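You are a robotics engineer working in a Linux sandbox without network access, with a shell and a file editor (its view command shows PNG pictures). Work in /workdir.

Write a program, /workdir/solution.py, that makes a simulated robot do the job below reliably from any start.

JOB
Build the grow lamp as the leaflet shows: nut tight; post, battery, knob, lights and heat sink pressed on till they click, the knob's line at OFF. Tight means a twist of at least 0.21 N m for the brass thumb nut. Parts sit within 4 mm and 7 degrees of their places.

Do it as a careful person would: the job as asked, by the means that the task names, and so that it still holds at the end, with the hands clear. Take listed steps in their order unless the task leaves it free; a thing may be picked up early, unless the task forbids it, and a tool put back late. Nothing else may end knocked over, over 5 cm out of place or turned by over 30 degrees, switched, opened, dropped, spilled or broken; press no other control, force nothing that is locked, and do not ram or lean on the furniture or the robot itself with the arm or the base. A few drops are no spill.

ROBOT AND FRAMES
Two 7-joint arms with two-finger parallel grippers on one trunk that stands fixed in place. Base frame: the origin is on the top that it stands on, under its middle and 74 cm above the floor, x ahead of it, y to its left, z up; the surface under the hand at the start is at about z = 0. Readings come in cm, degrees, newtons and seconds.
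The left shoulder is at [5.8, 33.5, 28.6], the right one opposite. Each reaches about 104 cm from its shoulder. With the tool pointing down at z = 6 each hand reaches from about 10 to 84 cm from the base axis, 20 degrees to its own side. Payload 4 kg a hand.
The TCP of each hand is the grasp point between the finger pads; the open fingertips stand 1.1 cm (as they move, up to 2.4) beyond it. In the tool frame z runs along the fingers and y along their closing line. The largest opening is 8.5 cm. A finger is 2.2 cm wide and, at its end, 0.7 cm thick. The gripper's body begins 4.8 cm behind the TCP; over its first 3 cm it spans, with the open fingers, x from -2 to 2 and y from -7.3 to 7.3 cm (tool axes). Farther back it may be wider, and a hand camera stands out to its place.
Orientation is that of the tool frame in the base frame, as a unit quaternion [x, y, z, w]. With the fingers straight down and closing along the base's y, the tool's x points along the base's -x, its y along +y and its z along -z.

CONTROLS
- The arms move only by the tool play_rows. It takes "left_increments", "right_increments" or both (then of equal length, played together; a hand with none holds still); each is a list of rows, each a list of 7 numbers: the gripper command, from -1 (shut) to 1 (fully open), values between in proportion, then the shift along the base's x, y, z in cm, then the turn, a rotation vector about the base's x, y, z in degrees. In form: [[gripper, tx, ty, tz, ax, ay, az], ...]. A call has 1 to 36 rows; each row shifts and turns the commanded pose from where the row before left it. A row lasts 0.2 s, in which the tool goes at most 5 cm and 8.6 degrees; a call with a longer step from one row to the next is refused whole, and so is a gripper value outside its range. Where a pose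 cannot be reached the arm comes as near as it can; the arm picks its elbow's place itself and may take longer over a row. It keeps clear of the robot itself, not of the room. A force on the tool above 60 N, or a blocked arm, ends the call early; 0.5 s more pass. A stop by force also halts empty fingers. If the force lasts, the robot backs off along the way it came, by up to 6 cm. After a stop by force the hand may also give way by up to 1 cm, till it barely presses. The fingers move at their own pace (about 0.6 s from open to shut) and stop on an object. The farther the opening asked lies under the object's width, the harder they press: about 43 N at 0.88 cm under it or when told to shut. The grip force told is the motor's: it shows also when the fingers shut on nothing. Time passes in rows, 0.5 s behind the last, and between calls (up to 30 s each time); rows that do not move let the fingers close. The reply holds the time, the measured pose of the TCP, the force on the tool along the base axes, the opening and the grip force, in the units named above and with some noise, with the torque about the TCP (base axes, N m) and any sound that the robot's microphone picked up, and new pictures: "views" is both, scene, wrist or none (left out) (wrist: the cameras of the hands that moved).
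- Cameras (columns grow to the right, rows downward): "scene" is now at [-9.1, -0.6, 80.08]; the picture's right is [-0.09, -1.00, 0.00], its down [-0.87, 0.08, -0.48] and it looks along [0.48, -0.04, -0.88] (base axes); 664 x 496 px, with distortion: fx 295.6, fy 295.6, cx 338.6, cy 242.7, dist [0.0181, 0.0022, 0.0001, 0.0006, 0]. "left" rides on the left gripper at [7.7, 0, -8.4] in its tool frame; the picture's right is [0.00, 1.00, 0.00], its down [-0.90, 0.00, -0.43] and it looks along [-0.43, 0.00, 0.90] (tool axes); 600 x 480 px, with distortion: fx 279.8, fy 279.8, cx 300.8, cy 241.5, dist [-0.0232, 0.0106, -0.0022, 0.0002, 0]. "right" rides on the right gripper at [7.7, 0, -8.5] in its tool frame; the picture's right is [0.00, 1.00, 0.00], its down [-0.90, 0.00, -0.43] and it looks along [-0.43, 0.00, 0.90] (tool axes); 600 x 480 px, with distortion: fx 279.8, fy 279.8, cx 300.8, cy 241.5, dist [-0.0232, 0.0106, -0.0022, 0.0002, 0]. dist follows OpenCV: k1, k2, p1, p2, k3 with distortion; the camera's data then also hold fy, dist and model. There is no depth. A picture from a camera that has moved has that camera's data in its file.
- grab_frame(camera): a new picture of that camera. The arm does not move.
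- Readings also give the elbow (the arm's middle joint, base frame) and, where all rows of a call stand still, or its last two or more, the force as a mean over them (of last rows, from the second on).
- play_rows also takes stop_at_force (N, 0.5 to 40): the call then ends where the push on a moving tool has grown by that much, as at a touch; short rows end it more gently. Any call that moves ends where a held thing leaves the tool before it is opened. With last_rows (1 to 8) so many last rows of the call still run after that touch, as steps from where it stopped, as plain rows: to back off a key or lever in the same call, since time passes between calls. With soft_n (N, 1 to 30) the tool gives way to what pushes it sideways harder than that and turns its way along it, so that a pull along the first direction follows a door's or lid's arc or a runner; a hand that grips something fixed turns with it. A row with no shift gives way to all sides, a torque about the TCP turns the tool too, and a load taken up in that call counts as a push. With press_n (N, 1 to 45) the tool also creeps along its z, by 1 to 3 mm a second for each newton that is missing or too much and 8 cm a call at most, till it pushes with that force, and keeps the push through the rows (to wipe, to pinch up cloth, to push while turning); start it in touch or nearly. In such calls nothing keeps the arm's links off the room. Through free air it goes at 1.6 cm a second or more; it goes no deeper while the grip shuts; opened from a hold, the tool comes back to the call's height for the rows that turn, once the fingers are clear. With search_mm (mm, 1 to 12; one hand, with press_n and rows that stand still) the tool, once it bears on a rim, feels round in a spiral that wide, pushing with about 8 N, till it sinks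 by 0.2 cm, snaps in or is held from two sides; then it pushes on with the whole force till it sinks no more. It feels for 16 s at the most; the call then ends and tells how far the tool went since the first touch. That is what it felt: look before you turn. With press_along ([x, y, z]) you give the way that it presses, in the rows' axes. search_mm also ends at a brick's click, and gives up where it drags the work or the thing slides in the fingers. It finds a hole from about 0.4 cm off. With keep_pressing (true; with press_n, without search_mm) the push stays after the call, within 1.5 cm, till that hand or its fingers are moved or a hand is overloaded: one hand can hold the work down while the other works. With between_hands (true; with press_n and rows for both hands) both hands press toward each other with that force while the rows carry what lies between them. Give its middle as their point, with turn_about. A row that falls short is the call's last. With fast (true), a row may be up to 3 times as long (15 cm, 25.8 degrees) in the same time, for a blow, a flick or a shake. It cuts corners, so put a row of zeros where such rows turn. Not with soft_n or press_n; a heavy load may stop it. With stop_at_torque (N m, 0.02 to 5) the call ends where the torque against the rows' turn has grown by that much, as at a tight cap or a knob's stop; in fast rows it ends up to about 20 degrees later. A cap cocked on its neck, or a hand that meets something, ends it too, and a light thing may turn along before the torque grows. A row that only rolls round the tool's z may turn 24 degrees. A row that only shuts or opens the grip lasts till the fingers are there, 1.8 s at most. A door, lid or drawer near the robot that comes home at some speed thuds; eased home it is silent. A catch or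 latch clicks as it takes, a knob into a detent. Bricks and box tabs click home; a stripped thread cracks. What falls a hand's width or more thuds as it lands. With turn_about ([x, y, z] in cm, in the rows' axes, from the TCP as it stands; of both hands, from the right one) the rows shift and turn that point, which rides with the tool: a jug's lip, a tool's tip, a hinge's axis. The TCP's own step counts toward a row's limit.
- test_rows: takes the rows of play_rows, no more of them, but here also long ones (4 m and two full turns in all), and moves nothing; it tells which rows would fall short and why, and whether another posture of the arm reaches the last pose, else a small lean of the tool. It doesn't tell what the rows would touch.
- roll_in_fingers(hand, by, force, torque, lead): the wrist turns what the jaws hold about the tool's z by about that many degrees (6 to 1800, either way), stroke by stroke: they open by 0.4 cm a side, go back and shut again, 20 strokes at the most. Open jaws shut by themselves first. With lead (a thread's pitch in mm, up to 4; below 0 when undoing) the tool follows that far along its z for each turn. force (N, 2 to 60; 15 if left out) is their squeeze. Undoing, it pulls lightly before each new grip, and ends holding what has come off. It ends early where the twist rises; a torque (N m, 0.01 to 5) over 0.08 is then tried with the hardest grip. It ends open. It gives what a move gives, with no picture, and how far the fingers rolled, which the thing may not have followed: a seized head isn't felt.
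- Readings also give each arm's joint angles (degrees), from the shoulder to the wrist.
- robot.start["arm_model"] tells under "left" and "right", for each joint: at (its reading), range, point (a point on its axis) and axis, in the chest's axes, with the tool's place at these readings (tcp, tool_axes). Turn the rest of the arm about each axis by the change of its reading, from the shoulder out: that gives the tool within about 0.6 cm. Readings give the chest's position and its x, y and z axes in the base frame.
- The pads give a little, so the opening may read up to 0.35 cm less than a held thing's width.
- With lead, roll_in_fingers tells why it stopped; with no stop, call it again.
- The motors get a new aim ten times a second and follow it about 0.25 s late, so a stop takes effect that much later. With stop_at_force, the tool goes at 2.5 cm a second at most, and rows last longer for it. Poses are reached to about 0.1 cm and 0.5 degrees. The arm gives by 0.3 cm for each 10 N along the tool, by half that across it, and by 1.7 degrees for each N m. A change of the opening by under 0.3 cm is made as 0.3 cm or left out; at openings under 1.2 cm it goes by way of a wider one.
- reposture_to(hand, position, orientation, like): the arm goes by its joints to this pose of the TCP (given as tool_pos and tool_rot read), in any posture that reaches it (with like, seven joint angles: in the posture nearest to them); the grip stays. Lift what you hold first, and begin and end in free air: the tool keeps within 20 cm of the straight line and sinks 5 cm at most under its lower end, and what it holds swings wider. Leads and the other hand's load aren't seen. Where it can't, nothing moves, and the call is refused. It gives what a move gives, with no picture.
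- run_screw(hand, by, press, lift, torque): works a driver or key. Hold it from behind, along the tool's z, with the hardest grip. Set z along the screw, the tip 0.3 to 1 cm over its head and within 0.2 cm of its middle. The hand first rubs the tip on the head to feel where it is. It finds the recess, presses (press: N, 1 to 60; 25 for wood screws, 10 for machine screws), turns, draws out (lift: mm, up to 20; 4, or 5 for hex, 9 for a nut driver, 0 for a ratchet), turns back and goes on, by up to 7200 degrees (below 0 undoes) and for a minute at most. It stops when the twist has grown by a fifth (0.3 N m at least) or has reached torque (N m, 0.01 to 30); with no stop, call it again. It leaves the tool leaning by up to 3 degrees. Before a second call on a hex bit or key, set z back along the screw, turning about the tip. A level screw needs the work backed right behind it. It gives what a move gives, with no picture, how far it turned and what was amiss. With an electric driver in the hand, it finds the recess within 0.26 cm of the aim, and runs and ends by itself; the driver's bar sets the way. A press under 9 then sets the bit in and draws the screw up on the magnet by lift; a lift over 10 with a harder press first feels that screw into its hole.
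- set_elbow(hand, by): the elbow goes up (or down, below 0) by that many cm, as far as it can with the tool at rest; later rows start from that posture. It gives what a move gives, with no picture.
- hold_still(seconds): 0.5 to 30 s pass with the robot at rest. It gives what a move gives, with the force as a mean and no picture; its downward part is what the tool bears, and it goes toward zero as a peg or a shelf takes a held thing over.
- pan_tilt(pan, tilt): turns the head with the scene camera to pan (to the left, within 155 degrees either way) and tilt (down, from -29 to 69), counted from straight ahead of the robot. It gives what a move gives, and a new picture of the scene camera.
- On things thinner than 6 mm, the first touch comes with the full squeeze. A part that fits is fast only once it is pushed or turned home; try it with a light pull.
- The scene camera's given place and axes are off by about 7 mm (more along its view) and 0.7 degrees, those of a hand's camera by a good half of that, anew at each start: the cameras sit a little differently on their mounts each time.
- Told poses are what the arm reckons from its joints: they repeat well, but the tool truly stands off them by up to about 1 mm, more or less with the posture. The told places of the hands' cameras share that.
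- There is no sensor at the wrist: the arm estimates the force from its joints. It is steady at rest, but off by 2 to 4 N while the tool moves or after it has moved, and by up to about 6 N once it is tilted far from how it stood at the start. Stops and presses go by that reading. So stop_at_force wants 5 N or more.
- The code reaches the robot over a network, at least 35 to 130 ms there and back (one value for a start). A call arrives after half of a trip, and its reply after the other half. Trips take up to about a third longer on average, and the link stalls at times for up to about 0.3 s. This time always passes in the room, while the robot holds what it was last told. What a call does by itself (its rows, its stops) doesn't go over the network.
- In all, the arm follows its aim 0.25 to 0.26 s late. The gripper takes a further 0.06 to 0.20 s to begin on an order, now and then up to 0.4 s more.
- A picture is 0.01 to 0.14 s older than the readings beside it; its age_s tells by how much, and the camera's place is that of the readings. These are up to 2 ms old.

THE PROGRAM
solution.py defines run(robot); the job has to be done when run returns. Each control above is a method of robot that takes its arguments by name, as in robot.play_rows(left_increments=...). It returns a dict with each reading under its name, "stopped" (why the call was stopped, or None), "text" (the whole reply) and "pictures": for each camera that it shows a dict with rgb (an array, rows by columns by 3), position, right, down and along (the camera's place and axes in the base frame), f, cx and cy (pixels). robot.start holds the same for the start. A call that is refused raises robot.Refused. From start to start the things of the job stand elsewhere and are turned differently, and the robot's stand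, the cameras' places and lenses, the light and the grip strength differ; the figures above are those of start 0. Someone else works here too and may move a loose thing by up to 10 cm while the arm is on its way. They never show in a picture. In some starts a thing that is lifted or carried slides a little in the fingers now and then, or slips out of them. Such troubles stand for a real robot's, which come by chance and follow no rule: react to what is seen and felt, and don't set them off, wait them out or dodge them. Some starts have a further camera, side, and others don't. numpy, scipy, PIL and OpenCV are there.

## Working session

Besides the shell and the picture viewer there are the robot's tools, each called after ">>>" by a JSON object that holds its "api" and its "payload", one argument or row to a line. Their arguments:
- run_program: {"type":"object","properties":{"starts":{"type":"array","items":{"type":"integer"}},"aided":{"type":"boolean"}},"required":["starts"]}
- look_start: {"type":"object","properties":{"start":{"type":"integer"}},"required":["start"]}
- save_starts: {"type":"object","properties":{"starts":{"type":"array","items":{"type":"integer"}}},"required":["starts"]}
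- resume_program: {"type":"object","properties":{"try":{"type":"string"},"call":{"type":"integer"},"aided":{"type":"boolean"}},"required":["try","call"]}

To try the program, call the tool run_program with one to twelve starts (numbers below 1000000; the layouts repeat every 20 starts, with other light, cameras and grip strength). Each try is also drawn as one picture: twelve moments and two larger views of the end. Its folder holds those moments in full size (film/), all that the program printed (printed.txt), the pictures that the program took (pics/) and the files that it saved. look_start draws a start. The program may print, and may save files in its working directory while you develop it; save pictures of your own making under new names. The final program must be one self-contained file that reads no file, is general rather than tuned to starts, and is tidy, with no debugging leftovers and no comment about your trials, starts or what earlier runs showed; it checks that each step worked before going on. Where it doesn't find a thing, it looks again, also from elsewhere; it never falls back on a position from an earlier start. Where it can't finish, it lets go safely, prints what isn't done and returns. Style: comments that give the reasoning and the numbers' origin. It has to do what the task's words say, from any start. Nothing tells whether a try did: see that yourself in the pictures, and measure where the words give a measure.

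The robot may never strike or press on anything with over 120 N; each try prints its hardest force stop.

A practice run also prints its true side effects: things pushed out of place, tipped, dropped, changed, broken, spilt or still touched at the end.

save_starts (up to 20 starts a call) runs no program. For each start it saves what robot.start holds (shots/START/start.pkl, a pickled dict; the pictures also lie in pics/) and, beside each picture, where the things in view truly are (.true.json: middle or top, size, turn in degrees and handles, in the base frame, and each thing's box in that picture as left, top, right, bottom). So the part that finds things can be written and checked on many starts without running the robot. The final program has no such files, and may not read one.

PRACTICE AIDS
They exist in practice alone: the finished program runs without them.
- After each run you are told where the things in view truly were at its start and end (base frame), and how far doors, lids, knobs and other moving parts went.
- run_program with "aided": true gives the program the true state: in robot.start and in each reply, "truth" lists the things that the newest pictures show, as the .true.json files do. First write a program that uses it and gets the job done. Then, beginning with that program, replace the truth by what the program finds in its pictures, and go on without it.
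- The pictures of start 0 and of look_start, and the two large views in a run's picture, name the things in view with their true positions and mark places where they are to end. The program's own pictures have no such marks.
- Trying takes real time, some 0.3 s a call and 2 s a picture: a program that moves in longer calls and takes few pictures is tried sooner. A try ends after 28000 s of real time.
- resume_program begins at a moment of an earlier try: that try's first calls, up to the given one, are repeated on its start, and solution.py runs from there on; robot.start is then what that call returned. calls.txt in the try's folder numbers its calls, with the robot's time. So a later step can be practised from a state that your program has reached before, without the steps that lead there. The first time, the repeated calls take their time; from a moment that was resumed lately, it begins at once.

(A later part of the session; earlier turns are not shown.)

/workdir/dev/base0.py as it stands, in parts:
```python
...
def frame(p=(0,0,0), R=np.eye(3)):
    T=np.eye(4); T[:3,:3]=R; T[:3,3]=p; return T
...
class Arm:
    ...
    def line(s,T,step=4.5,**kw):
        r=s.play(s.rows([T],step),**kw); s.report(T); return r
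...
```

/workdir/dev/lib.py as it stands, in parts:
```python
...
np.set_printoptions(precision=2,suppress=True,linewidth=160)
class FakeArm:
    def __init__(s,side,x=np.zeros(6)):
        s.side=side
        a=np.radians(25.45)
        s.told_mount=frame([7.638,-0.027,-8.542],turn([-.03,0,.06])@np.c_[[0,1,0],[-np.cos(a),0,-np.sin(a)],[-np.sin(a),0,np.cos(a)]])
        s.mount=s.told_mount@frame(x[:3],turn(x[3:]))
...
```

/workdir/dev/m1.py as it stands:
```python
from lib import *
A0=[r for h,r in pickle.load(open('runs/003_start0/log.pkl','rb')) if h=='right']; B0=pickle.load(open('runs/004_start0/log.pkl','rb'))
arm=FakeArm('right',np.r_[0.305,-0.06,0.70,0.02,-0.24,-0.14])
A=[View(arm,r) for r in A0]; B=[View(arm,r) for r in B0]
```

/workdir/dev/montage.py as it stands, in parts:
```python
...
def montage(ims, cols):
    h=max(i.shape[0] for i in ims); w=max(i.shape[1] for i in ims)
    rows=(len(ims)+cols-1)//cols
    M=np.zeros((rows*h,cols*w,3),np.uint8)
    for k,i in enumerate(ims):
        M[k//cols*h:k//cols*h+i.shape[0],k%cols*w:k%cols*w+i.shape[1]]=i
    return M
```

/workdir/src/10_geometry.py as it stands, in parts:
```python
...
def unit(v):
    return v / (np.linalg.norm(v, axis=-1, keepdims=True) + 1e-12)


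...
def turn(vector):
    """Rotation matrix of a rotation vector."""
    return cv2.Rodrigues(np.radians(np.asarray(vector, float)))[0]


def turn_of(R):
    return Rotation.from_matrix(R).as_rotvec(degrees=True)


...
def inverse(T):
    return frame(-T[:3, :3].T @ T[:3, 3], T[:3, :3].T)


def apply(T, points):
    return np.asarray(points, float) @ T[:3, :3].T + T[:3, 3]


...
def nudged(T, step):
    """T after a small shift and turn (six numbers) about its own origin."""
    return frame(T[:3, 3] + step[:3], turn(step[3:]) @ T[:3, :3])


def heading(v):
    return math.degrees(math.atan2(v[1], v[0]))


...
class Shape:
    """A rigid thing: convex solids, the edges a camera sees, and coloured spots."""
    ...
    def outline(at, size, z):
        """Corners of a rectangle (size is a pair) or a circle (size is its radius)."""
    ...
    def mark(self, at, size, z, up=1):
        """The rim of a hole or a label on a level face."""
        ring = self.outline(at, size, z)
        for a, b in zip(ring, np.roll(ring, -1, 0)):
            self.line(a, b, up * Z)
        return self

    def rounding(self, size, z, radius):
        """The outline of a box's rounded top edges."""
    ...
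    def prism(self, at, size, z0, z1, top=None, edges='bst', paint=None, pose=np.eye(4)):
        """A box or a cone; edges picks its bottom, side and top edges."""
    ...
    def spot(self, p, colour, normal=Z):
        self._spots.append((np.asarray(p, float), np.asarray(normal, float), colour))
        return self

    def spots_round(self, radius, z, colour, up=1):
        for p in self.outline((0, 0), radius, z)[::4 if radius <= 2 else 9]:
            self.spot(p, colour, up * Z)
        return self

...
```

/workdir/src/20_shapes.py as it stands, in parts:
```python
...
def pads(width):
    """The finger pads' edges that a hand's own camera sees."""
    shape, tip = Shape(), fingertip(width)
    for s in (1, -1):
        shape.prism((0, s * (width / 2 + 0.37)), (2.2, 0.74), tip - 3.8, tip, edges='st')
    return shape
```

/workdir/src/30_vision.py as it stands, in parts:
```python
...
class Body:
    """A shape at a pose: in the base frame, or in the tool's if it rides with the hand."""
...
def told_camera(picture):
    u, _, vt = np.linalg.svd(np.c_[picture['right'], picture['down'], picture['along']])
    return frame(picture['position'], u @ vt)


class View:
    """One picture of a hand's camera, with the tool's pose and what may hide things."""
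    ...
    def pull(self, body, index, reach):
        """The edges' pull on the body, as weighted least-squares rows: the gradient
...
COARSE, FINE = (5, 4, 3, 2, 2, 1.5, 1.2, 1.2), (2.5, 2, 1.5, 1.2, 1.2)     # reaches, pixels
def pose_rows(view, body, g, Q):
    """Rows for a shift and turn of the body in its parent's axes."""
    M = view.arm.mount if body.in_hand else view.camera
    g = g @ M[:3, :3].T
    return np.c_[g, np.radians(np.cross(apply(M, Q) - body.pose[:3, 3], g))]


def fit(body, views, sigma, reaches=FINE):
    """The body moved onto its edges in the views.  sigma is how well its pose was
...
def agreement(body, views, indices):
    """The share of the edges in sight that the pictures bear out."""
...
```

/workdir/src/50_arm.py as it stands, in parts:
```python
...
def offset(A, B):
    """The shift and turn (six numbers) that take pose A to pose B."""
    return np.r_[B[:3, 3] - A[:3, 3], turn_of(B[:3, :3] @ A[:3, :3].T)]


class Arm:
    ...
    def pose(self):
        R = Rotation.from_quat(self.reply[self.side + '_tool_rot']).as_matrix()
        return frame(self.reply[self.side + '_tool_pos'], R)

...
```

```bash
cd /workdir; cat dev/m2.py dev/m3.py; cat shots/0/pics/000_scene.true.json | head -c 3500
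```

```text
from m1 import *
def foot(h,f,sx,sy,so,sm,sh,rx,ry,ro,ri,rh,bx,by,bl,bw,bt,bh,px,py,pr,ph):
    s=Shape().prism((0,0),(22.7,13.7),0,h-.05,edges='').rounding((23,14),h,f)
    s.prism((sx,sy),(so,so),h,sh).mark((sx,sy),(sm,sm),sh)
    s.prism((rx,ry),ro,h,rh,edges='bt').mark((rx,ry),ri,rh)
    s.prism((bx,by),(bl+2*bt,bw+2*bt),h,bh).mark((bx,by),(bl,bw),bh)
    s.prism((px,py),pr,h,ph,edges='st')
    return s
p,b=dimfit(foot,dict(h=1.2,f=.25,sx=-8.5,sy=2.6,so=3.1,sm=2.25,sh=4.6,rx=1.5,ry=2.2,ro=3.7,ri=3.45,rh=1.55,bx=-7.5,by=-4.2,bl=5.1,bw=2.9,bt=.25,bh=2.0,px=8.5,py=-4.2,pr=.3,ph=2.2),[frame([28.17,-2.47,0],turn(-117.14*Z))]*8,[[v] for v in A[:8]],[.05,.05,0.03,0.1,0.1,.2],reaches=(2,1.5,1.2,1,1,1))
ims=[overlay(A[i],[b[i]],600,gam=.7) for i in (3,4)]
def head(cs,ch,hs,nw,nh,x0,x1,y0,y1,h,r,a,b,c,l0,l1,ll,lw,lh,ly,lyw,lx):
    s=Shape().prism((0,0),(cs,cs),0,ch).mark((0,0),(hs,hs),ch)
    s.prism((2.55,0),(2.4,nw),0,nh,edges='t')
    s.prism(((x0+x1)/2,(y0+y1)/2),(x1-x0,y1-y0),0,h)
    for x in (a,b,c): s.mark((x,0),r,h)
    for x in (l0,l1): s.prism((x,0),(lw,ll),h,lh,edges='t')
    for x in (a,b): s.mark((x,ly),(lx,lyw),h)
    return s
p,b=dimfit(head,dict(cs=2.7,ch=2.0,hs=1.25,nw=1.8,nh=1.6,x0=3.85,x1=16.1,y0=-2.35,y1=2.35,h=1.6,r=.93,a=6.25,b=10,c=13.75,l0=4.35,l1=15.6,ll=3.7,lw=.25,lh=2.0,ly=-1.8,lyw=1,lx=3.1),[frame([37.42,-23.5,.4],turn(-90*Z))]*5,[[A[i]] for i in (8,9,10,12,15)],[.07,.07,0.03,0.1,0.1,.3])
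ims+=[overlay(A[i],[b[k]],600,gam=1.5) for k,i in ((0,8),(1,9),(4,15))]
def sink(L,W,H,t):
    s=Shape().prism((0,0),(L,W),0,H,edges='bs')
    for y in np.linspace(-W/2+t/2,W/2-t/2,8)[[0,-1]]: s.mark((0,y),(L,t),H)
    return s
p,b=dimfit(sink,dict(L=12.3,W=4.7,H=2.4,t=.15),[frame([27.45,-28.8,.4],turn(-82*Z))]*4,[[A[i]] for i in (10,11,12,15)],[.07,.07,0.03,0.1,0.1,.3])
ims+=[overlay(A[i],[b[k]],600,gam=.5) for k,i in ((3,15),)]
cv2.imwrite('view/a.png',montage(ims,3))
from m1 import *
S=[.1,.1,0.0,0,0,0]; ims=[]
def go(name,build,p0,pose,vs,sig=S,gam=1,show=(0,-1),**k):
    print(name); p,b=dimfit(build,p0,[pose],[vs],sig,**k)
    for i in show: ims.append(overlay(vs[i],b,300,gam=gam,pad=8))
go('saucer',lambda rb,rt,ri,h:Shape().prism((0,0),rb,0,h,rt).mark((0,0),ri,h),dict(rb=3.3,rt=3.9,ri=3.55,h=2),frame([36.6,35.3,.4]),[B[i] for i in (5,6,7,9)],show=(0,))
go('nut',lambda r,ri,h:Shape().prism((0,0),r,0,h).mark((0,0),ri,h),dict(r=1.5,ri=.4,h=1.4),frame([21.7,30.45,.4]),[B[i] for i in (0,1,2,3)],show=(2,))
go('spacer',lambda r,ri,h,pr,ph:Shape().prism((0,0),r,0,h).mark((0,0),ri,h).prism((0,0),pr,0,ph,edges='t'),dict(r=1.1,ri=.6,h=.8,pr=.35,ph=1.0),frame([21.6,36.5,.4]),[B[i] for i in (0,1,2,3,5)],show=(3,4),gam=.6)
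go('knob',lambda r,rt,h,h1,a,b,w:Shape().prism((0,0),r,0,h1).prism((0,0),r,h1,h,rt,edges='t').mark((0,(a+b)/2),(w,b-a),h),dict(r=1.38,rt=1.25,h=1.8,h1=1.65,a=.2,b=1.25,w=.2),frame([27.8,36.1,.4],turn(-88*Z)),[B[i] for i in (2,3,4,5)],[.1,.1,0,0,0,2],show=(2,3))
go('batt',lambda L,W,h:Shape().prism((0,0),(L,W),0,h),dict(L=5,W=2.8,h=2.8),frame([22,23.55,.4],turn(-88*Z)),[B[i] for i in (0,1,2)],[.1,.1,0,0,0,2],show=(1,))
go('light',lambda r,h,h0,rs:Shape().prism((0,0),r,h0,h).prism((0,0),rs,0,h0,edges='bs'),dict(r=1.3,h=2.2,h0=1.2,rs=.9),frame([18.6,-36.9,.4]),[A[i] for i in (5,7,12,15)],show=(3,))
go('ring',lambda r,h,ri:Shape().prism((0,0),r,0,h).mark((0,0),ri,h),dict(r=1.7,h=1.2,ri=1),frame([21.5,-37.5,.4]),[A[i] for i in (5,7,10,12,15)],show=(3,))
def post(w,c,c0,c1,t,t1,r,h,hw,hh):
    return Shape().prism((0,0),(w,w),0,c0,edges='s').prism((0,0),(c,c),c0,c1).prism((0,0),(t,t),c1,t1).prism((0,0),r,t1,h,edges='st').prism((0,0),(hw,hw),0,hh)
go('post',post,dict(w=1.8,c=2.7,c0=12,c1=12.5,t=1.2,t1=14.4,r=.39,h=16.6,hw=3.3,hh=3.0),frame([31.9,25.3,.4],turn(-88*Z)),[B[i] for i in (6,7,9,10,11)],[.1,.1,0,.3,.3,2],show=(2,3,4))
cv2.imwrite('view/a.png',montage(ims,6))
# pads
def pad(xw,t,dz,dy,L):
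    s=Shape()
    return s
for i in (13,14,15,16):
    v=B[i]; b=fit(Body(pads(v.width),np.eye(4),True),[v],[.1,.1,.1,.5,.5,.5]); print(v.width,b.pose[:3,3],turn_of(b.pose[:3,:3]),b.score)
cv2.imwrite('view/b.png',montage([overlay(B[i],[Body(pads(B[i].width),np.eye(4),True)],3,box=np.array([100,260,400,440]),gam=.6) for i in (13,16)],2))
{"time_s": 0.0, "things": [{"name": "lamp foot", "centre": [28.2, -2.4, 2.3], "size": [23.0, 14.0, 4.6], "yaw": -117.0, "tilt": 0, "foot_top_z": [0.0, 4.6], "box": [288, 231, 377, 298]}, {"name": "clay saucer", "centre": [37.0, 31.5, 1.4], "size": [7.8, 7.8, 2.0], "yaw": -90.0, "tilt": 0, "foot_top_z": [0.4, 2.4], "box": [204, 231, 231, 255]}, {"name": "white lamp head", "centre": [37.5, -30.9, 1.4], "size": [17.5, 4.8, 2.0], "yaw": -90.0, "tilt": 0, "foot_top_z": [0.4, 2.4], "box": [391, 219, 450, 237]}, {"name": "black spacer", "centre": [22.0, 33.0, 0.8], "size": [2.2, 2.2, 0.8], "yaw": -90.0, "tilt": 0, "foot_top_z": [0.4, 1.2], "box": [203, 287, 213, 296]}, {"name": "green battery", "centre": [22.0, 20.0, 1.8], "size": [5.0, 2.8, 2.8], "yaw": -90.0, "tilt": 0, "foot_top_z": [0.4, 3.2], "box": [244, 280, 264, 294]}, {"name": "timer knob", "centre": [28.2, 32.5, 1.3], "size": [2.8, 2.8, 1.8], "yaw": -90.0, "tilt": 0, "foot_top_z": [0.4, 2.2], "box": [206, 265, 218, 277]}, {"name": "square lamp post", "centre": [32.0, 21.5, 8.7], "size": [2.7, 2.7, 16.6], "yaw": -90.0, "tilt": 0, "foot_top_z": [0.4, 17.0], "box": [234, 227, 253, 256]}, {"name": "brass thumb nut", "centre": [22.0, 27.0, 1.1], "size": [3.0, 3.0, 1.4], "yaw": -90.0, "tilt": 0, "foot_top_z": [0.4, 1.8], "box": [224, 284, 236, 295]}, {"name": "red plug-in light", "centre": [21.5, -24.5, 1.5], "size": [2.6, 2.6, 2.2], "yaw": -90.0, "tilt": 0, "foot_top_z": [0.4, 2.7], "box":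 [406, 271, 415, 282]}, {"name": "blue plug-in light", "centre": [21.5, -31.0, 1.5], "size": [2.6, 2.6, 2.2], "yaw": -90.0, "tilt": 0, "foot_top_z": [0.4, 2.7], "box": [428, 269, 438, 279]}, {"name": "white plug-in light", "centre": [18.6, -36.9, 1.5], "size": [2.6, 2.6, 2.2], "yaw": -101.0, "tilt": 0, "foot_top_z": [0.4, 2.6], "box": [450, 278, 461, 287]}, {"name": "black heat sink", "centre": [27.5, -28.8, 1.6], "size": [12.3, 4.7, 2.4], "yaw": -82.0, "tilt": 0, "foot_top_z": [0.4, 2.8], "box": [398, 244, 444, 269]}, {"name": "grow lamp leaflet", "centre": [55.5, -2.0, 13.3], "size": [42.0, 19.3, 26.5], "yaw": -90.0, "tilt": 0, "foot_top_z": [0.0, 26.5], "box": [243, 114, 396, 218]}, {"name": "yellow lamp tray", "centre": [30.0, 27.0, 1.7], "size": [25.0, 29.0, 3.4], "yaw": -90.0, "tilt": 0, "foot_top_z": [0.0, 3.4], "box": [180, 220, 276, 317]}, {"name": "grey lamp tray", "centre": [30.0, -31.0, 0.7], "size": [25.0, 29.0, 1.4], "yaw": -90.0, "tilt": 0, "foot_top_z": [0.0, 1.5], "box": [378, 208, 477, 300]}]}
```

```bash
cd /workdir; cat dev/montage.py dev/m1.py | head -40; python3 - <<'E'
import pickle,sys,cv2,numpy as np
sys.path.insert(0,'dev')
from montage import montage
L=pickle.load(open('runs/012_start15/log.pkl','rb'))
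ims=[(r['pictures'].get('right') or r['pictures'].get('left'))['rgb'][::-1,::-1,::-1].copy() for r in L[1:]]
cv2.imwrite('view/a.png',montage([ims[i] for i in (0,1,2,3,4,5,11,12,13)],3))
print(L[1].keys()); print(L[1]['truth'][0] if isinstance(L[1]['truth'],list) else L[1]['truth'].keys())
print(L[1]['text'][:1500])
E
```

```text
import cv2, numpy as np, sys
def montage(ims, cols):
    h=max(i.shape[0] for i in ims); w=max(i.shape[1] for i in ims)
    rows=(len(ims)+cols-1)//cols
    M=np.zeros((rows*h,cols*w,3),np.uint8)
    for k,i in enumerate(ims):
        M[k//cols*h:k//cols*h+i.shape[0],k%cols*w:k%cols*w+i.shape[1]]=i
    return M
from lib import *
A0=[r for h,r in pickle.load(open('runs/003_start0/log.pkl','rb')) if h=='right']; B0=pickle.load(open('runs/004_start0/log.pkl','rb'))
arm=FakeArm('right',np.r_[0.305,-0.06,0.70,0.02,-0.24,-0.14])
A=[View(arm,r) for r in A0]; B=[View(arm,r) for r in B0]
dict_keys(['stopped', 'text', 'time_s', 'left_tool_pos', 'left_tool_rot', 'left_contact_force', 'left_mean force', 'left_moment', 'left_width', 'left_grasp_force', 'left_joint angles', 'left_elbow', 'right_tool_pos', 'right_tool_rot', 'right_contact_force', 'right_mean force', 'right_moment', 'right_width', 'right_grasp_force', 'right_joint angles', 'right_elbow', "right joints allow a turn about the tool's z of", 'chest position', 'chest axes', 'head pan, tilt', 'truth', 'pictures'])
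{'name': 'lamp foot', 'centre': [31.6, -12.9, 2.3], 'size': [23.0, 14.0, 4.6], 'yaw': -137.0, 'tilt': 0, 'foot_top_z': [0.0, 4.6]}
time_s: 19.6
left_tool_pos: [38.05, 56.93, 27.01]
left_tool_rot: [0.966, -0.26, -0.001, 0.002]
left_contact_force: [-1.2, -1.2, 1.4]
left_mean force: [-1.17, -1.25, 1.44]
left_moment: [0.38, -0.23, 0.09]
left_width: 8.52
left_grasp_force: 0.1
left_joint angles: [-15.6, 15.4, 27.8, 97.0, -7.7, 69.7, 75.3]
left_elbow: [16.89, 36.68, 69.09]
right_tool_pos: [32.21, -8.92, 23.97]
right_tool_rot: [0.724, -0.684, -0.064, -0.062]
right_contact_force: [2.5, 1.3, 0.2]
right_mean force: [2.48, 1.28, 0.22]
right_moment: [-0.15, 0.38, 0.05]
right_width: 8.52
right_grasp_force: 0.0
right_joint angles: [50.2, 6.9, 17.2, 113.7, -13.3, 55.2, -112.7]
right_elbow: [9.8, -29.3, 70.29]
right joints allow a turn about the tool's z of: [60.0, -290.0]
chest position: [-0.0, 0.01, 28.59]
chest axes: [[1.0, 0.0, 0.0], [0.0, 1.0, 0.0], [0.0, 0.0, 1.0]]
head pan, tilt: [-22.2, 68.8]
```

View /workdir/view/a.png

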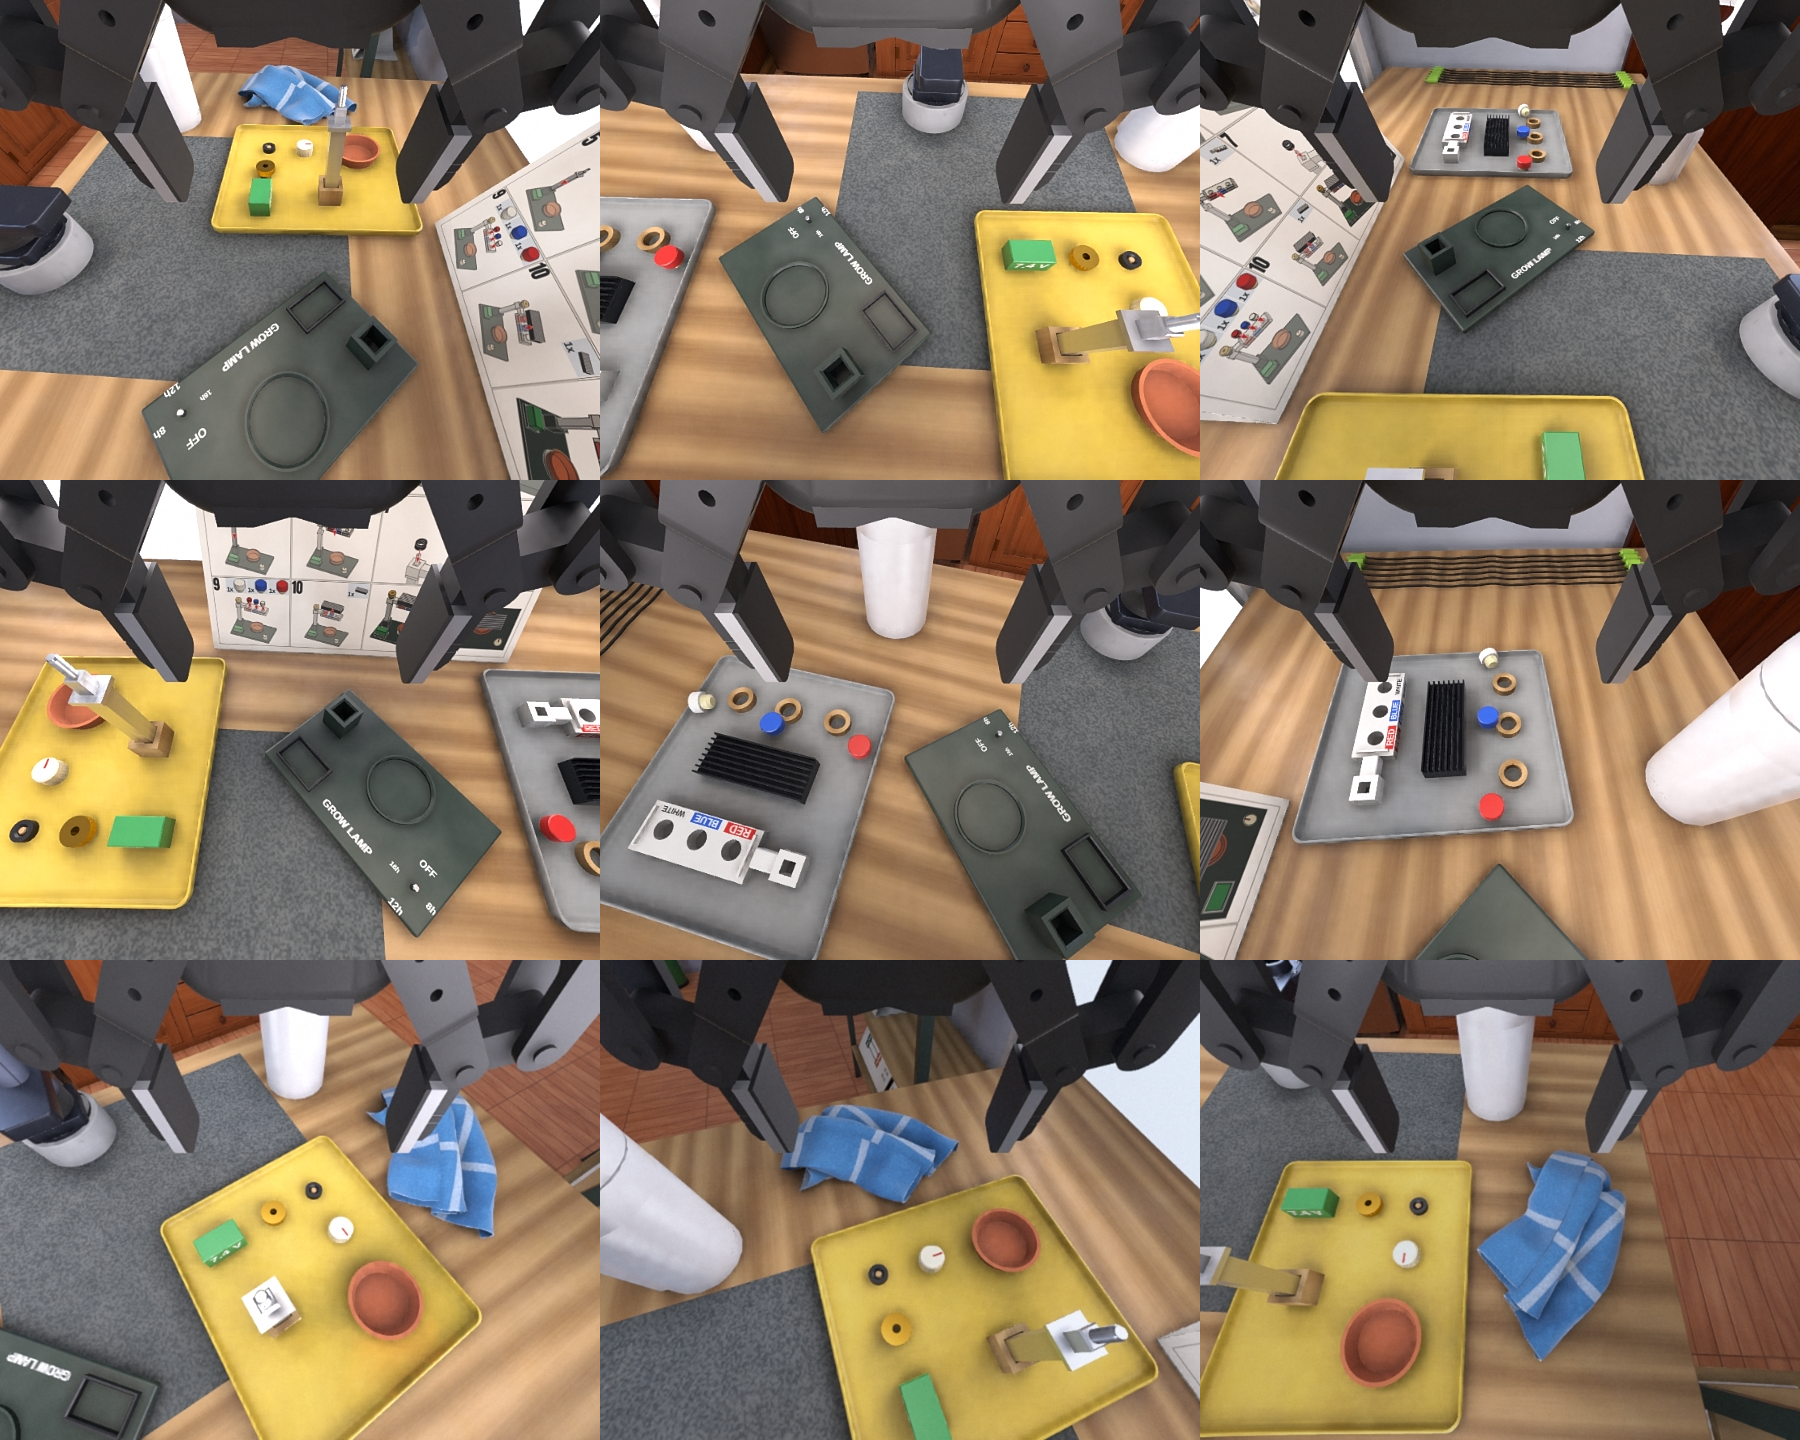

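```bash
cd /workdir; cat > src/25_kit.py <<'E'


# ---------------------------------------------------------------- the kit
# Sizes were measured in close-up pictures.  Each thing's origin is at its bottom,
# and in the finished lamp all of them have the foot's heading.

DECK = 1.2                  # the foot's top
SOCKET, RING, BAY, PIN = (-8.51, 2.62), (1.51, 2.2), (-7.47, -4.19), (8.47, -4.15)
HOLES = {'red': 6.2, 'blue': 10.0, 'white': 13.8}       # along the head, as its labels say
HEAD_TOP = 1.38
TRAY_FLOOR = 0.4
O = (0, 0)


def foot_shape():
    s = Shape().prism(O, (22.7, 13.7), 0, DECK, edges='').rounding((23, 14), DECK, 0.3)
    s.prism(SOCKET, (3.09, 3.09), DECK, 4.6).mark(SOCKET, (2.27, 2.27), 4.6)
    s.prism(RING, 3.69, DECK, 1.5, edges='bt').mark(RING, 3.46, 1.5)
    s.prism(BAY, (5.52, 3.33), DECK, 2.0).mark(BAY, (5.16, 2.97), 2.0)
    s.prism(PIN, 0.27, DECK, 2.2, edges='st')
    for x, y in itertools.product((-10, -4, 6, 10), (-1.2, 2, 6)):
        s.spot((x, y, DECK), 'olive')
    return s


def tray_shape(colour):
    s = Shape().prism(O, (24, 28), 0, TRAY_FLOOR, edges='')
    for k, (length, out) in enumerate(((25, 14.5), (29, 12.5)) * 2):
        side = frame(R=turn(90 * k * Z))
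        s.prism((0, out - 0.35), (length - 1, 0.7), 0, 1.45, edges='', pose=side)
        s.line(*apply(side, [(x, out, 1.35) for x in (2 - length / 2, length / 2 - 2)]), Z)
        for x in (-0.4, -0.15, 0.15, 0.4):
            s.spot(apply(side, (x * length, out - 1.8, TRAY_FLOOR)), colour)
    return s


def leaflet_shape():
    """An A3 sheet on a stand, leaning back from its lower edge."""
    board = frame(R=turn(-27 * X))
    s = Shape().prism((0, 0.15), (42, 0.3), 0, 29.7, pose=board)
    for x, z in itertools.product((-20.3, -7, 7, 20.3), (0.5, 9, 18)):
        s.spot(apply(board, (x, 0, z)), 'white', -board[:3, 1])
    return s


def head_shape():
    s = Shape().prism(O, (2.7, 2.7), 0, 2.0).mark(O, (1.22, 1.22), 2.0).mark(O, (1.22, 1.22), 0, -1)
    s.prism((2.55, 0), (2.4, 1.75), 0, 1.72, edges='t')
    s.prism((10, 0), (12.4, 4.8), 0, HEAD_TOP, paint='white')
    for colour, x in HOLES.items():
        s.mark((x, 0), 0.95, HEAD_TOP).mark((x, 0), 0.95, 0, -1)
        s.spot((x, 1.7, HEAD_TOP), 'white').spot((x, 1.7, 0), 'white', -Z).spot((x, -1.7, 0), 'white', -Z)
        if colour != 'white':
            s.mark((x, -1.86), (3.18, 1.13), HEAD_TOP)
            s.spot((x - 1.35, -1.86, HEAD_TOP), colour).spot((x + 1.35, -1.86, HEAD_TOP), colour)
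    for x in (4.33, 15.67):
        s.prism((x, 0), (0.3, 3.73), HEAD_TOP, 1.87, edges='t')
    return s.spot((2.5, 0, 1.72), 'white').spot((2.5, 0, 0), 'white', -Z)


def sink_shape():
    s = Shape().prism(O, (12.3, 4.7), 0, 2.4, edges='bs', paint='black')
    for y in (-2.25, 2.25):
        s.mark((0, y), (12.3, 0.2), 2.4)
    for x, y in itertools.product((-5.3, -2, 2, 5.3), (-1.5, 1.5)):
        s.spot((x, y, 2.4), 'black').spot((x, y, 0), 'black', -Z)
    return s.mark(O, (11.8, 4.2), 0, -1)


def post_shape():
    s = Shape().prism(O, (1.8, 1.8), 0, 12.0, edges='bs').prism(O, (2.7, 2.7), 12.0, 12.5)
    s.prism(O, (1.2, 1.2), 12.5, 14.35).prism(O, 0.35, 14.35, 16.6, edges='st')
    return s


def battery_shape():
    s = Shape().prism(O, (5.0, 2.8), 0, 2.8)
    for x, y in itertools.product((-2.15, 2.15), (-1, 1)):
        s.spot((x, y * 0.8, 2.8), 'green').spot((x, y * 0.8, 0), 'green', -Z).spot((x, y * 1.4, 1.4), 'green', y * Y)
    return s.spot((2.5, 0, 1.4), 'green', X).spot((-2.5, 0, 1.4), 'green', -X)


def knob_shape():
    s = Shape().prism(O, 1.4, 0, 1.6, paint='white').prism(O, 1.4, 1.6, 1.8, 1.28, edges='t')
    s.mark((0, 0.65), (0.2, 1.1), 1.8).spot((0, 0.4, 1.8), 'line').spot((0, 0.9, 1.8), 'line')
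    for x, y in ((-0.75, 0), (0.75, 0), (0, -0.75)):
        s.spot((x, y, 1.8), 'white').spot((x, y, 0), 'white', -Z)
    return s


def washer_shape(radius, bore, z0, z1, colour):
    s = Shape().prism(O, radius, z0, z1, paint=colour).mark(O, bore, z1)
    return s.spots_round((radius + bore) / 2, z1, colour).spots_round((radius + bore) / 2, z0, colour, -1)


def nut_shape():
    return washer_shape(1.5, 0.42, 0.4, 1.4, 'brass').prism(O, 0.85, 0, 0.4, edges='bs').mark(O, 0.42, 0, -1)


def saucer_shape():
    s = Shape().prism(O, 3.12, 0, 2.0, 3.9, paint='clay').mark(O, 3.47, 2.0)
    return s.spots_round(2.1, 2.0, 'clay').spots_round(2.1, 0, 'clay', -1)


def light_shape(colour):
    s = Shape().prism(O, 1.3, 1.07, 2.2, paint=colour).prism(O, 0.87, 0, 1.07, edges='bs')
    return s.spots_round(0.7, 2.2, colour).spot((0, 0, 2.2), colour).spots_round(0.4, 0, 'cream', -1)
E
sed -i 's/^class FakeArm:/class FakeArm0:/' dev/lib.py
cat >> dev/lib.py <<'E'

class FakeArm(FakeArm0):
    def __init__(s,side,x=np.zeros(6)):
        FakeArm0.__init__(s,side); s.correction=frame(x[:3],turn(x[3:])); s.__dict__.pop('mount',None)
FakeArm0.__init__=(lambda f:lambda s,side:(setattr(s,'side',side),setattr(s,'told_mount',frame([7.638,-0.027,-8.542],turn([-.03,0,.06])@np.c_[[0,1,0],[-np.cos(np.radians(25.45)),0,-np.sin(np.radians(25.45))],[-np.sin(np.radians(25.45)),0,np.cos(np.radians(25.45))]])))and None)(None)
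FakeArm.mount=property(lambda s:s.told_mount@s.correction)
def survey_log(k):
    L=pickle.load(open(glob.glob(f'/workdir/runs/01[12]_start{k}/log.pkl')[0],'rb'))
    arms={s:FakeArm(s) for s in ('right','left')}
    views=[View(arms['right' if i<7 else 'left'],r) for i,r in enumerate(L[1:])]
    for s,a in arms.items():
        Ms=[inverse(frame(r[s+'_tool_pos'],Rotation.from_quat(r[s+'_tool_rot']).as_matrix()))@told_camera(r['pictures'][s]) for r in L if s in r['pictures']]
        a.told_mount=nudged(Ms[0],np.mean([offset(Ms[0],M) for M in Ms],0))
    truth={}
    for r in L: truth.update({t['name']:t for t in r['truth']})
    return L,arms,views,truth
NAMES={'foot':'lamp foot','saucer':'clay saucer','head':'white lamp head','spacer':'black spacer','battery':'green battery','knob':'timer knob','post':'square lamp post','nut':'brass thumb nut','red light':'red plug-in light','blue light':'blue plug-in light','white light':'white plug-in light','heat sink':'black heat sink','leaflet':'grow lamp leaflet','yellow tray':'yellow lamp tray','grey tray':'grey lamp tray'}
def true_pose(name,truth):
    t=truth[NAMES[name]]; R=turn(t['yaw']*Z); p=np.r_[t['centre'][:2],t['foot_top_z'][0]]
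    if name=='head': p=p-7.425*R[:,0]
    if name=='leaflet': p=p-9.65*R[:,1]
    return frame(p,R)
E
cat >> src/30_vision.py <<'E'


def calibrate(arm, bodies, views):
    """Corrects the camera's place on its hand until the views agree on the bodies,
    which lie flat.  The camera is told to about 0.4 cm and 0.4 degrees."""
    bodies = [Body(body.shape, body.pose) for body in bodies]
    heights = [body.pose[2, 3] for body in bodies]
    prior = 1 / np.r_[0.4, 0.4, 0.6, 0.5, 0.5, 0.5, np.tile([2, 2, 0.03, 0.02, 0.02, 5], len(bodies))] ** 2
    for n, reach in enumerate((8, 6, 5) + COARSE):
        if n % 3 == 0:
            shown = [(k, view, view.shown(body)) for k, body in enumerate(bodies) for view in views]
        drift = np.zeros(len(prior))
        drift[:6] = arm.correction[:3, 3].tolist() + turn_of(arm.correction[:3, :3]).tolist()
        drift[8::6] = [body.pose[2, 3] - z for body, z in zip(bodies, heights)]
        H, b = np.diag(prior), -prior * drift
        for k, view, index in shown:
            if len(index):
                g, Q, r = view.pull(bodies[k], index, reach)
                J = np.zeros((len(r), len(prior)))
                J[:, :6] = -np.c_[g, np.radians(np.cross(Q, g))]
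                J[:, 6 * k + 6:6 * k + 12] = pose_rows(view, bodies[k], g, Q)
                H, b = H + J.T @ J, b + J.T @ r
        step = np.linalg.solve(H, b).reshape(-1, 6)
        arm.correction = arm.correction @ nudged(np.eye(4), step[0])
        for body, change in zip(bodies, step[1:]):
            body.pose = nudged(body.pose, change)
    return bodies
E
cat > dev/t1.py <<'E'
from lib import *
import time
foot=foot_shape(); out={}
for k in range(20):
    L,arms,views,truth=survey_log(k); t=time.time(); T=true_pose('foot',truth); s=f'{k:2d}'
    for side,a in arms.items():
        vs=[v for v in views if v.arm is a]
        b,=calibrate(a,[Body(foot,nudged(T,np.r_[.4,-.4,0,0,0,2]))],vs)
        p=fit(Body(pads(vs[0].width),np.eye(4),True),vs[:4],[.3,.3,.3,.01,.01,.01],COARSE)
        e=offset(T,b.pose); out[k,side]=a.correction
        s+=f' | {offset(np.eye(4),a.correction)} e{e[[0,1,5]]} {agreement(b,vs,[v.shown(b) for v in vs]):.2f} pad{p.pose[:3,3]}'
    print(s.replace('  ',' '),round(time.time()-t,1))
pickle.dump(out,open('view/corr.pkl','wb'))
E
python3 dev/t1.py
```

```text
 0 | [ 0.31 0.17 0.58 0.18 -0.25 -0.04] e[ 0.02 -0.13 -0.35] 0.74 pad[ 0.02 -0.05 -0.14] | [-0.37 -0.17 -0.07 -0.38 -0.02 -0.1 ] e[ 0.18 -0.12 -0.07] 0.68 pad[ 0.03 -0.  -0.22] 1.4
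 1 | [-0.15 -0.37 -0.59 -0.1 -0.45 -0.04] e[ 0.13 0.15 -0.31] 0.78 pad[-0.01 0.04 -0.17] | [-0.08 0.07 -0.09 0.09 -0.47 -0.41] e[ 0.06 -0.03 0.17] 0.75 pad[ 0.05 0.2 -0.19] 1.4
 2 | [ 0.01 -0.2  0.34 -0.33 0.23 -0.01] e[-0.01 -0.09 -0.2 ] 0.74 pad[-0.01 -0.  -0.17] | [ 0.27 -0.12 -0.39 -0.17 -0.01 -0.06] e[0.02 0.01 0.03] 0.77 pad[-0.05 -0.08 -0.1 ] 1.4
 3 | [-0.12 0.33 -0.63 0.03 0.39 0.27] e[-0.04 -0.09 0.64] 0.69 pad[ 0.02 -0.01 -0.25] | [ 0.49 0.27 -0.64 -0.1  0.09 0.23] e[ 0.14 -0.14 0.74] 0.70 pad[ 0.07 0.14 -0.3 ] 1.4
 4 | [-0.12 0.4 -0.61 -0.42 0.36 -0.37] e[-0.17 -0.13 -0.01] 0.77 pad[-0.04 -0.07 -0.46] | [ 0.37 -0.11 -0.45 0.98 -0.6  0.08] e[ 0.02 -0.12 -0.37] 0.72 pad[-0.14 0.05 -0.36] 1.5
 5 | [-0.28 0.54 0.62 -0.09 -0.02 0.47] e[-0.02 0.05 0.08] 0.76 pad[ 0.02 0.02 -0.29] | [ 0.03 0.25 -0.42 0.12 -0.53 0.34] e[-0.09 -0.01 0. ] 0.71 pad[-0.04 0.08 -0.24] 1.4
 6 | [ 0.23 0.17 -0.57 0.06 0.32 -0.13] e[-0.04 -0.13 0.65] 0.80 pad[ 0.07 -0.06 -0.28] | [ 0.41 0.11 -0.09 0.13 0.15 -0.28] e[-0.09 -0.07 0.4 ] 0.72 pad[ 0.02 0.  -0.22] 1.4
 7 | [ 0.03 0.31 -0.77 0.23 0.47 0.5 ] e[-0.08 -0.01 0.14] 0.74 pad[ 0.05 -0.16 -0.35] | [-0.39 0.03 -0.2  0.28 0.06 -0.14] e[ 0.02 -0.11 0.37] 0.78 pad[-0.01 0.06 -0.23] 1.4
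 8 | [ 0.14 -0.12 0.01 -0.24 -0.34 0.11] e[ 0.13 0.02 -0.17] 0.78 pad[ 0.04 0.14 -0.24] | [-0.83 0.78 0.09 1.82 0.64 0.11] e[-0.04 0.07 0.31] 0.81 pad[ 0.05 -0.11 -0.22] 1.1
 9 | [-0.13 0.21 -0.23 -0.3  0.37 0.06] e[ 0.12 -0.04 0. ] 0.77 pad[ 0.03 -0.04 -0.24] | [ 0.01 0.38 0.42 0.28 -0.22 -0.07] e[0.06 0.03 0.43] 0.74 pad[-0.01 0.03 -0.22] 1.5
10 | [-0.27 0.56 -0.22 0.02 0.16 -0.09] e[-0.06 -0.02 0.53] 0.70 pad[-0.01 -0.03 -0.23] | [ 0.28 0.14 -0.52 0.22 -0.06 0.24] e[-0.03 -0.24 0.28] 0.76 pad[ 0.  0.02 -0.34] 1.3
11 | [ 0.16 0.15 -0.37 0.11 0.22 0.11] e[ 0.04 -0.03 0.56] 0.73 pad[-0.04 -0.03 -0.11] | [ 0.43 -0.05 -0.42 -0.28 -0.28 -0.04] e[0.11 0.06 0.64] 0.69 pad[ 0.12 0.08 -0.29] 1.2
12 | [-0.62 0.07 0.06 0.58 0.28 -0.2 ] e[-0.11 0.14 0.26] 0.77 pad[-0.06 -0.08 -0.18] | [-0.12 0.26 -0.25 -0.07 -0.15 -0.01] e[-0.11 -0.01 -0.13] 0.74 pad[ 0.02 0.01 -0.18] 1.2
13 | [-0.13 0.02 -0.27 0.32 1.13 -0.01] e[-0.15 -0.11 0.66] 0.72 pad[ 0.07 -0.22 -0.18] | [-0.46 0.12 -0.05 0.12 0.3 -0.09] e[-0.2  0.02 0.43] 0.74 pad[-0.03 -0.  -0.23] 1.3
14 | [0.18 0.24 0.02 0.33 0.26 0.07] e[-0.19 0.01 0.01] 0.78 pad[ 0.05 0.03 -0.2 ] | [-0.28 0.11 -0.5  0.47 0.33 -0.39] e[-0.15 -0.14 0.15] 0.74 pad[-0.02 0.  -0.27] 1.5
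15 | [-0.07 0.5  0.52 -0.87 -0.31 -0.41] e[ 0.05 -0.05 0.39] 0.79 pad[ 0.06 0.05 -0.11] | [-0.22 0.14 -0.7 -0.21 -0.24 0.22] e[0.04 0.04 0.13] 0.76 pad[-0.04 -0.03 -0.16] 1.4
16 | [ 0.4  0.07 0.55 -0.13 0.11 0.16] e[-0.01 -0.06 0.09] 0.74 pad[-0.02 0.05 -0.18] | [ 0.19 0.2  0.24 -0.3  0.1 -0.37] e[ 0.01 -0.02 -0.19] 0.75 pad[-0.02 -0.01 -0.35] 1.3
17 | [-0.37 -0.34 -0.46 -0.38 0.44 0.01] e[0.03 0.07 0.42] 0.74 pad[ 0.18 -0.14 -0.31] | [-0.44 0.35 -0.1  0.17 -0.07 0.15] e[-0.09 0.11 0.13] 0.72 pad[-0.06 0.01 -0.25] 1.3
18 | [-0.4  0.2 -0.89 0.09 -0.04 -0.14] e[ 0.01 -0.05 0.17] 0.76 pad[ 0.07 -0.04 -0.28] | [-0.03 -0.16 -0.59 0.08 -0.17 0.05] e[ 0.06 -0.04 0.06] 0.72 pad[ 0.17 0.07 -0.23] 1.3
19 | [-0.05 0.17 -0.17 -0.22 0.25 0.47] e[-0.07 -0.02 -0.19] 0.81 pad[-0.01 -0.07 -0.1 ] | [-0.37 -0.25 0.55 -0.11 -0.13 0.16] e[-0.07 -0.12 -0.13] 0.78 pad[-0.  0.02 -0.16] 1.3
```

```bash
cd /workdir; cat > dev/t1.py <<'E'
from lib import *
import time,lib
foot=foot_shape(); G=float(sys.argv[1]); mode=sys.argv[2]; R=[]
if 'b' in mode:
    foot=foot_shape()
    ring=Shape.outline((0,0),(23,14),0.2)
    for a,b in zip(ring,np.roll(ring,-1,0)): foot.line(a,b,unit(np.cross(b-a,Z)),-Z)
for k in range(0,20,2):
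    L,arms,views,truth=survey_log(k); T=true_pose('foot',truth)
    for v in views:
        lin=255*(v.rgb/255)**G; soft=cv2.GaussianBlur(lin,(0,0),.7)
        v.slopes=[cv2.Sobel(soft,-1,dx,1-dx,scale=1/8) for dx in (1,0)]
        l=cv2.GaussianBlur(soft.mean(2),(0,0),2.5); v.level=G*l*(1+25/(255*(l/255+1e-6)**(1/G)))
    for side,a in arms.items():
        vs=[v for v in views if v.arm is a]
        b,=calibrate(a,[Body(foot,nudged(T,np.r_[.4,-.4,0,0,0,2]))],vs)
        p=fit(Body(pads(vs[0].width),np.eye(4),True),vs[:4],[.3,.3,.3,.01,.01,.01],COARSE)
        R.append(np.r_[offset(np.eye(4),a.correction),offset(T,b.pose)[[0,1,5]],agreement(b,vs,[v.shown(b) for v in vs]),p.pose[:3,3]])
R=np.array(R); print(G,mode,R.mean(0),'\n     ',R.std(0))
E
python3 dev/t1.py 1 a & python3 dev/t1.py 2.2 a; wait;  python3 dev/t1.py 1 b & python3 dev/t1.py 2.2 b; wait
```

```text
1.0 a [-0.01  0.13 -0.16  0.15  0.07 -0.07 -0.03 -0.06  0.07  0.75  0.01 -0.01 -0.24] 
      [0.35 0.24 0.4  0.51 0.28 0.18 0.09 0.08 0.27 0.03 0.06 0.06 0.08]
2.2 a [-0.01  0.11 -0.12  0.14  0.07 -0.06 -0.02 -0.06  0.08  0.75  0.01 -0.01 -0.18] 
      [0.34 0.26 0.39 0.54 0.29 0.19 0.09 0.09 0.27 0.03 0.07 0.05 0.08]
2.2 b [-0.01  0.05 -0.17  0.02  0.06 -0.13 -0.   -0.08  0.16  0.73  0.02  0.   -0.19] 
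      [0.4  0.25 0.4  0.43 0.31 0.28 0.1  0.12 0.48 0.04 0.08 0.06 0.12]
1.0 b [-0.02  0.06 -0.22  0.    0.06 -0.16 -0.01 -0.08  0.17  0.74  0.02  0.02 -0.24] 
      [0.43 0.23 0.42 0.39 0.34 0.33 0.11 0.15 0.55 0.04 0.09 0.08 0.18]
```

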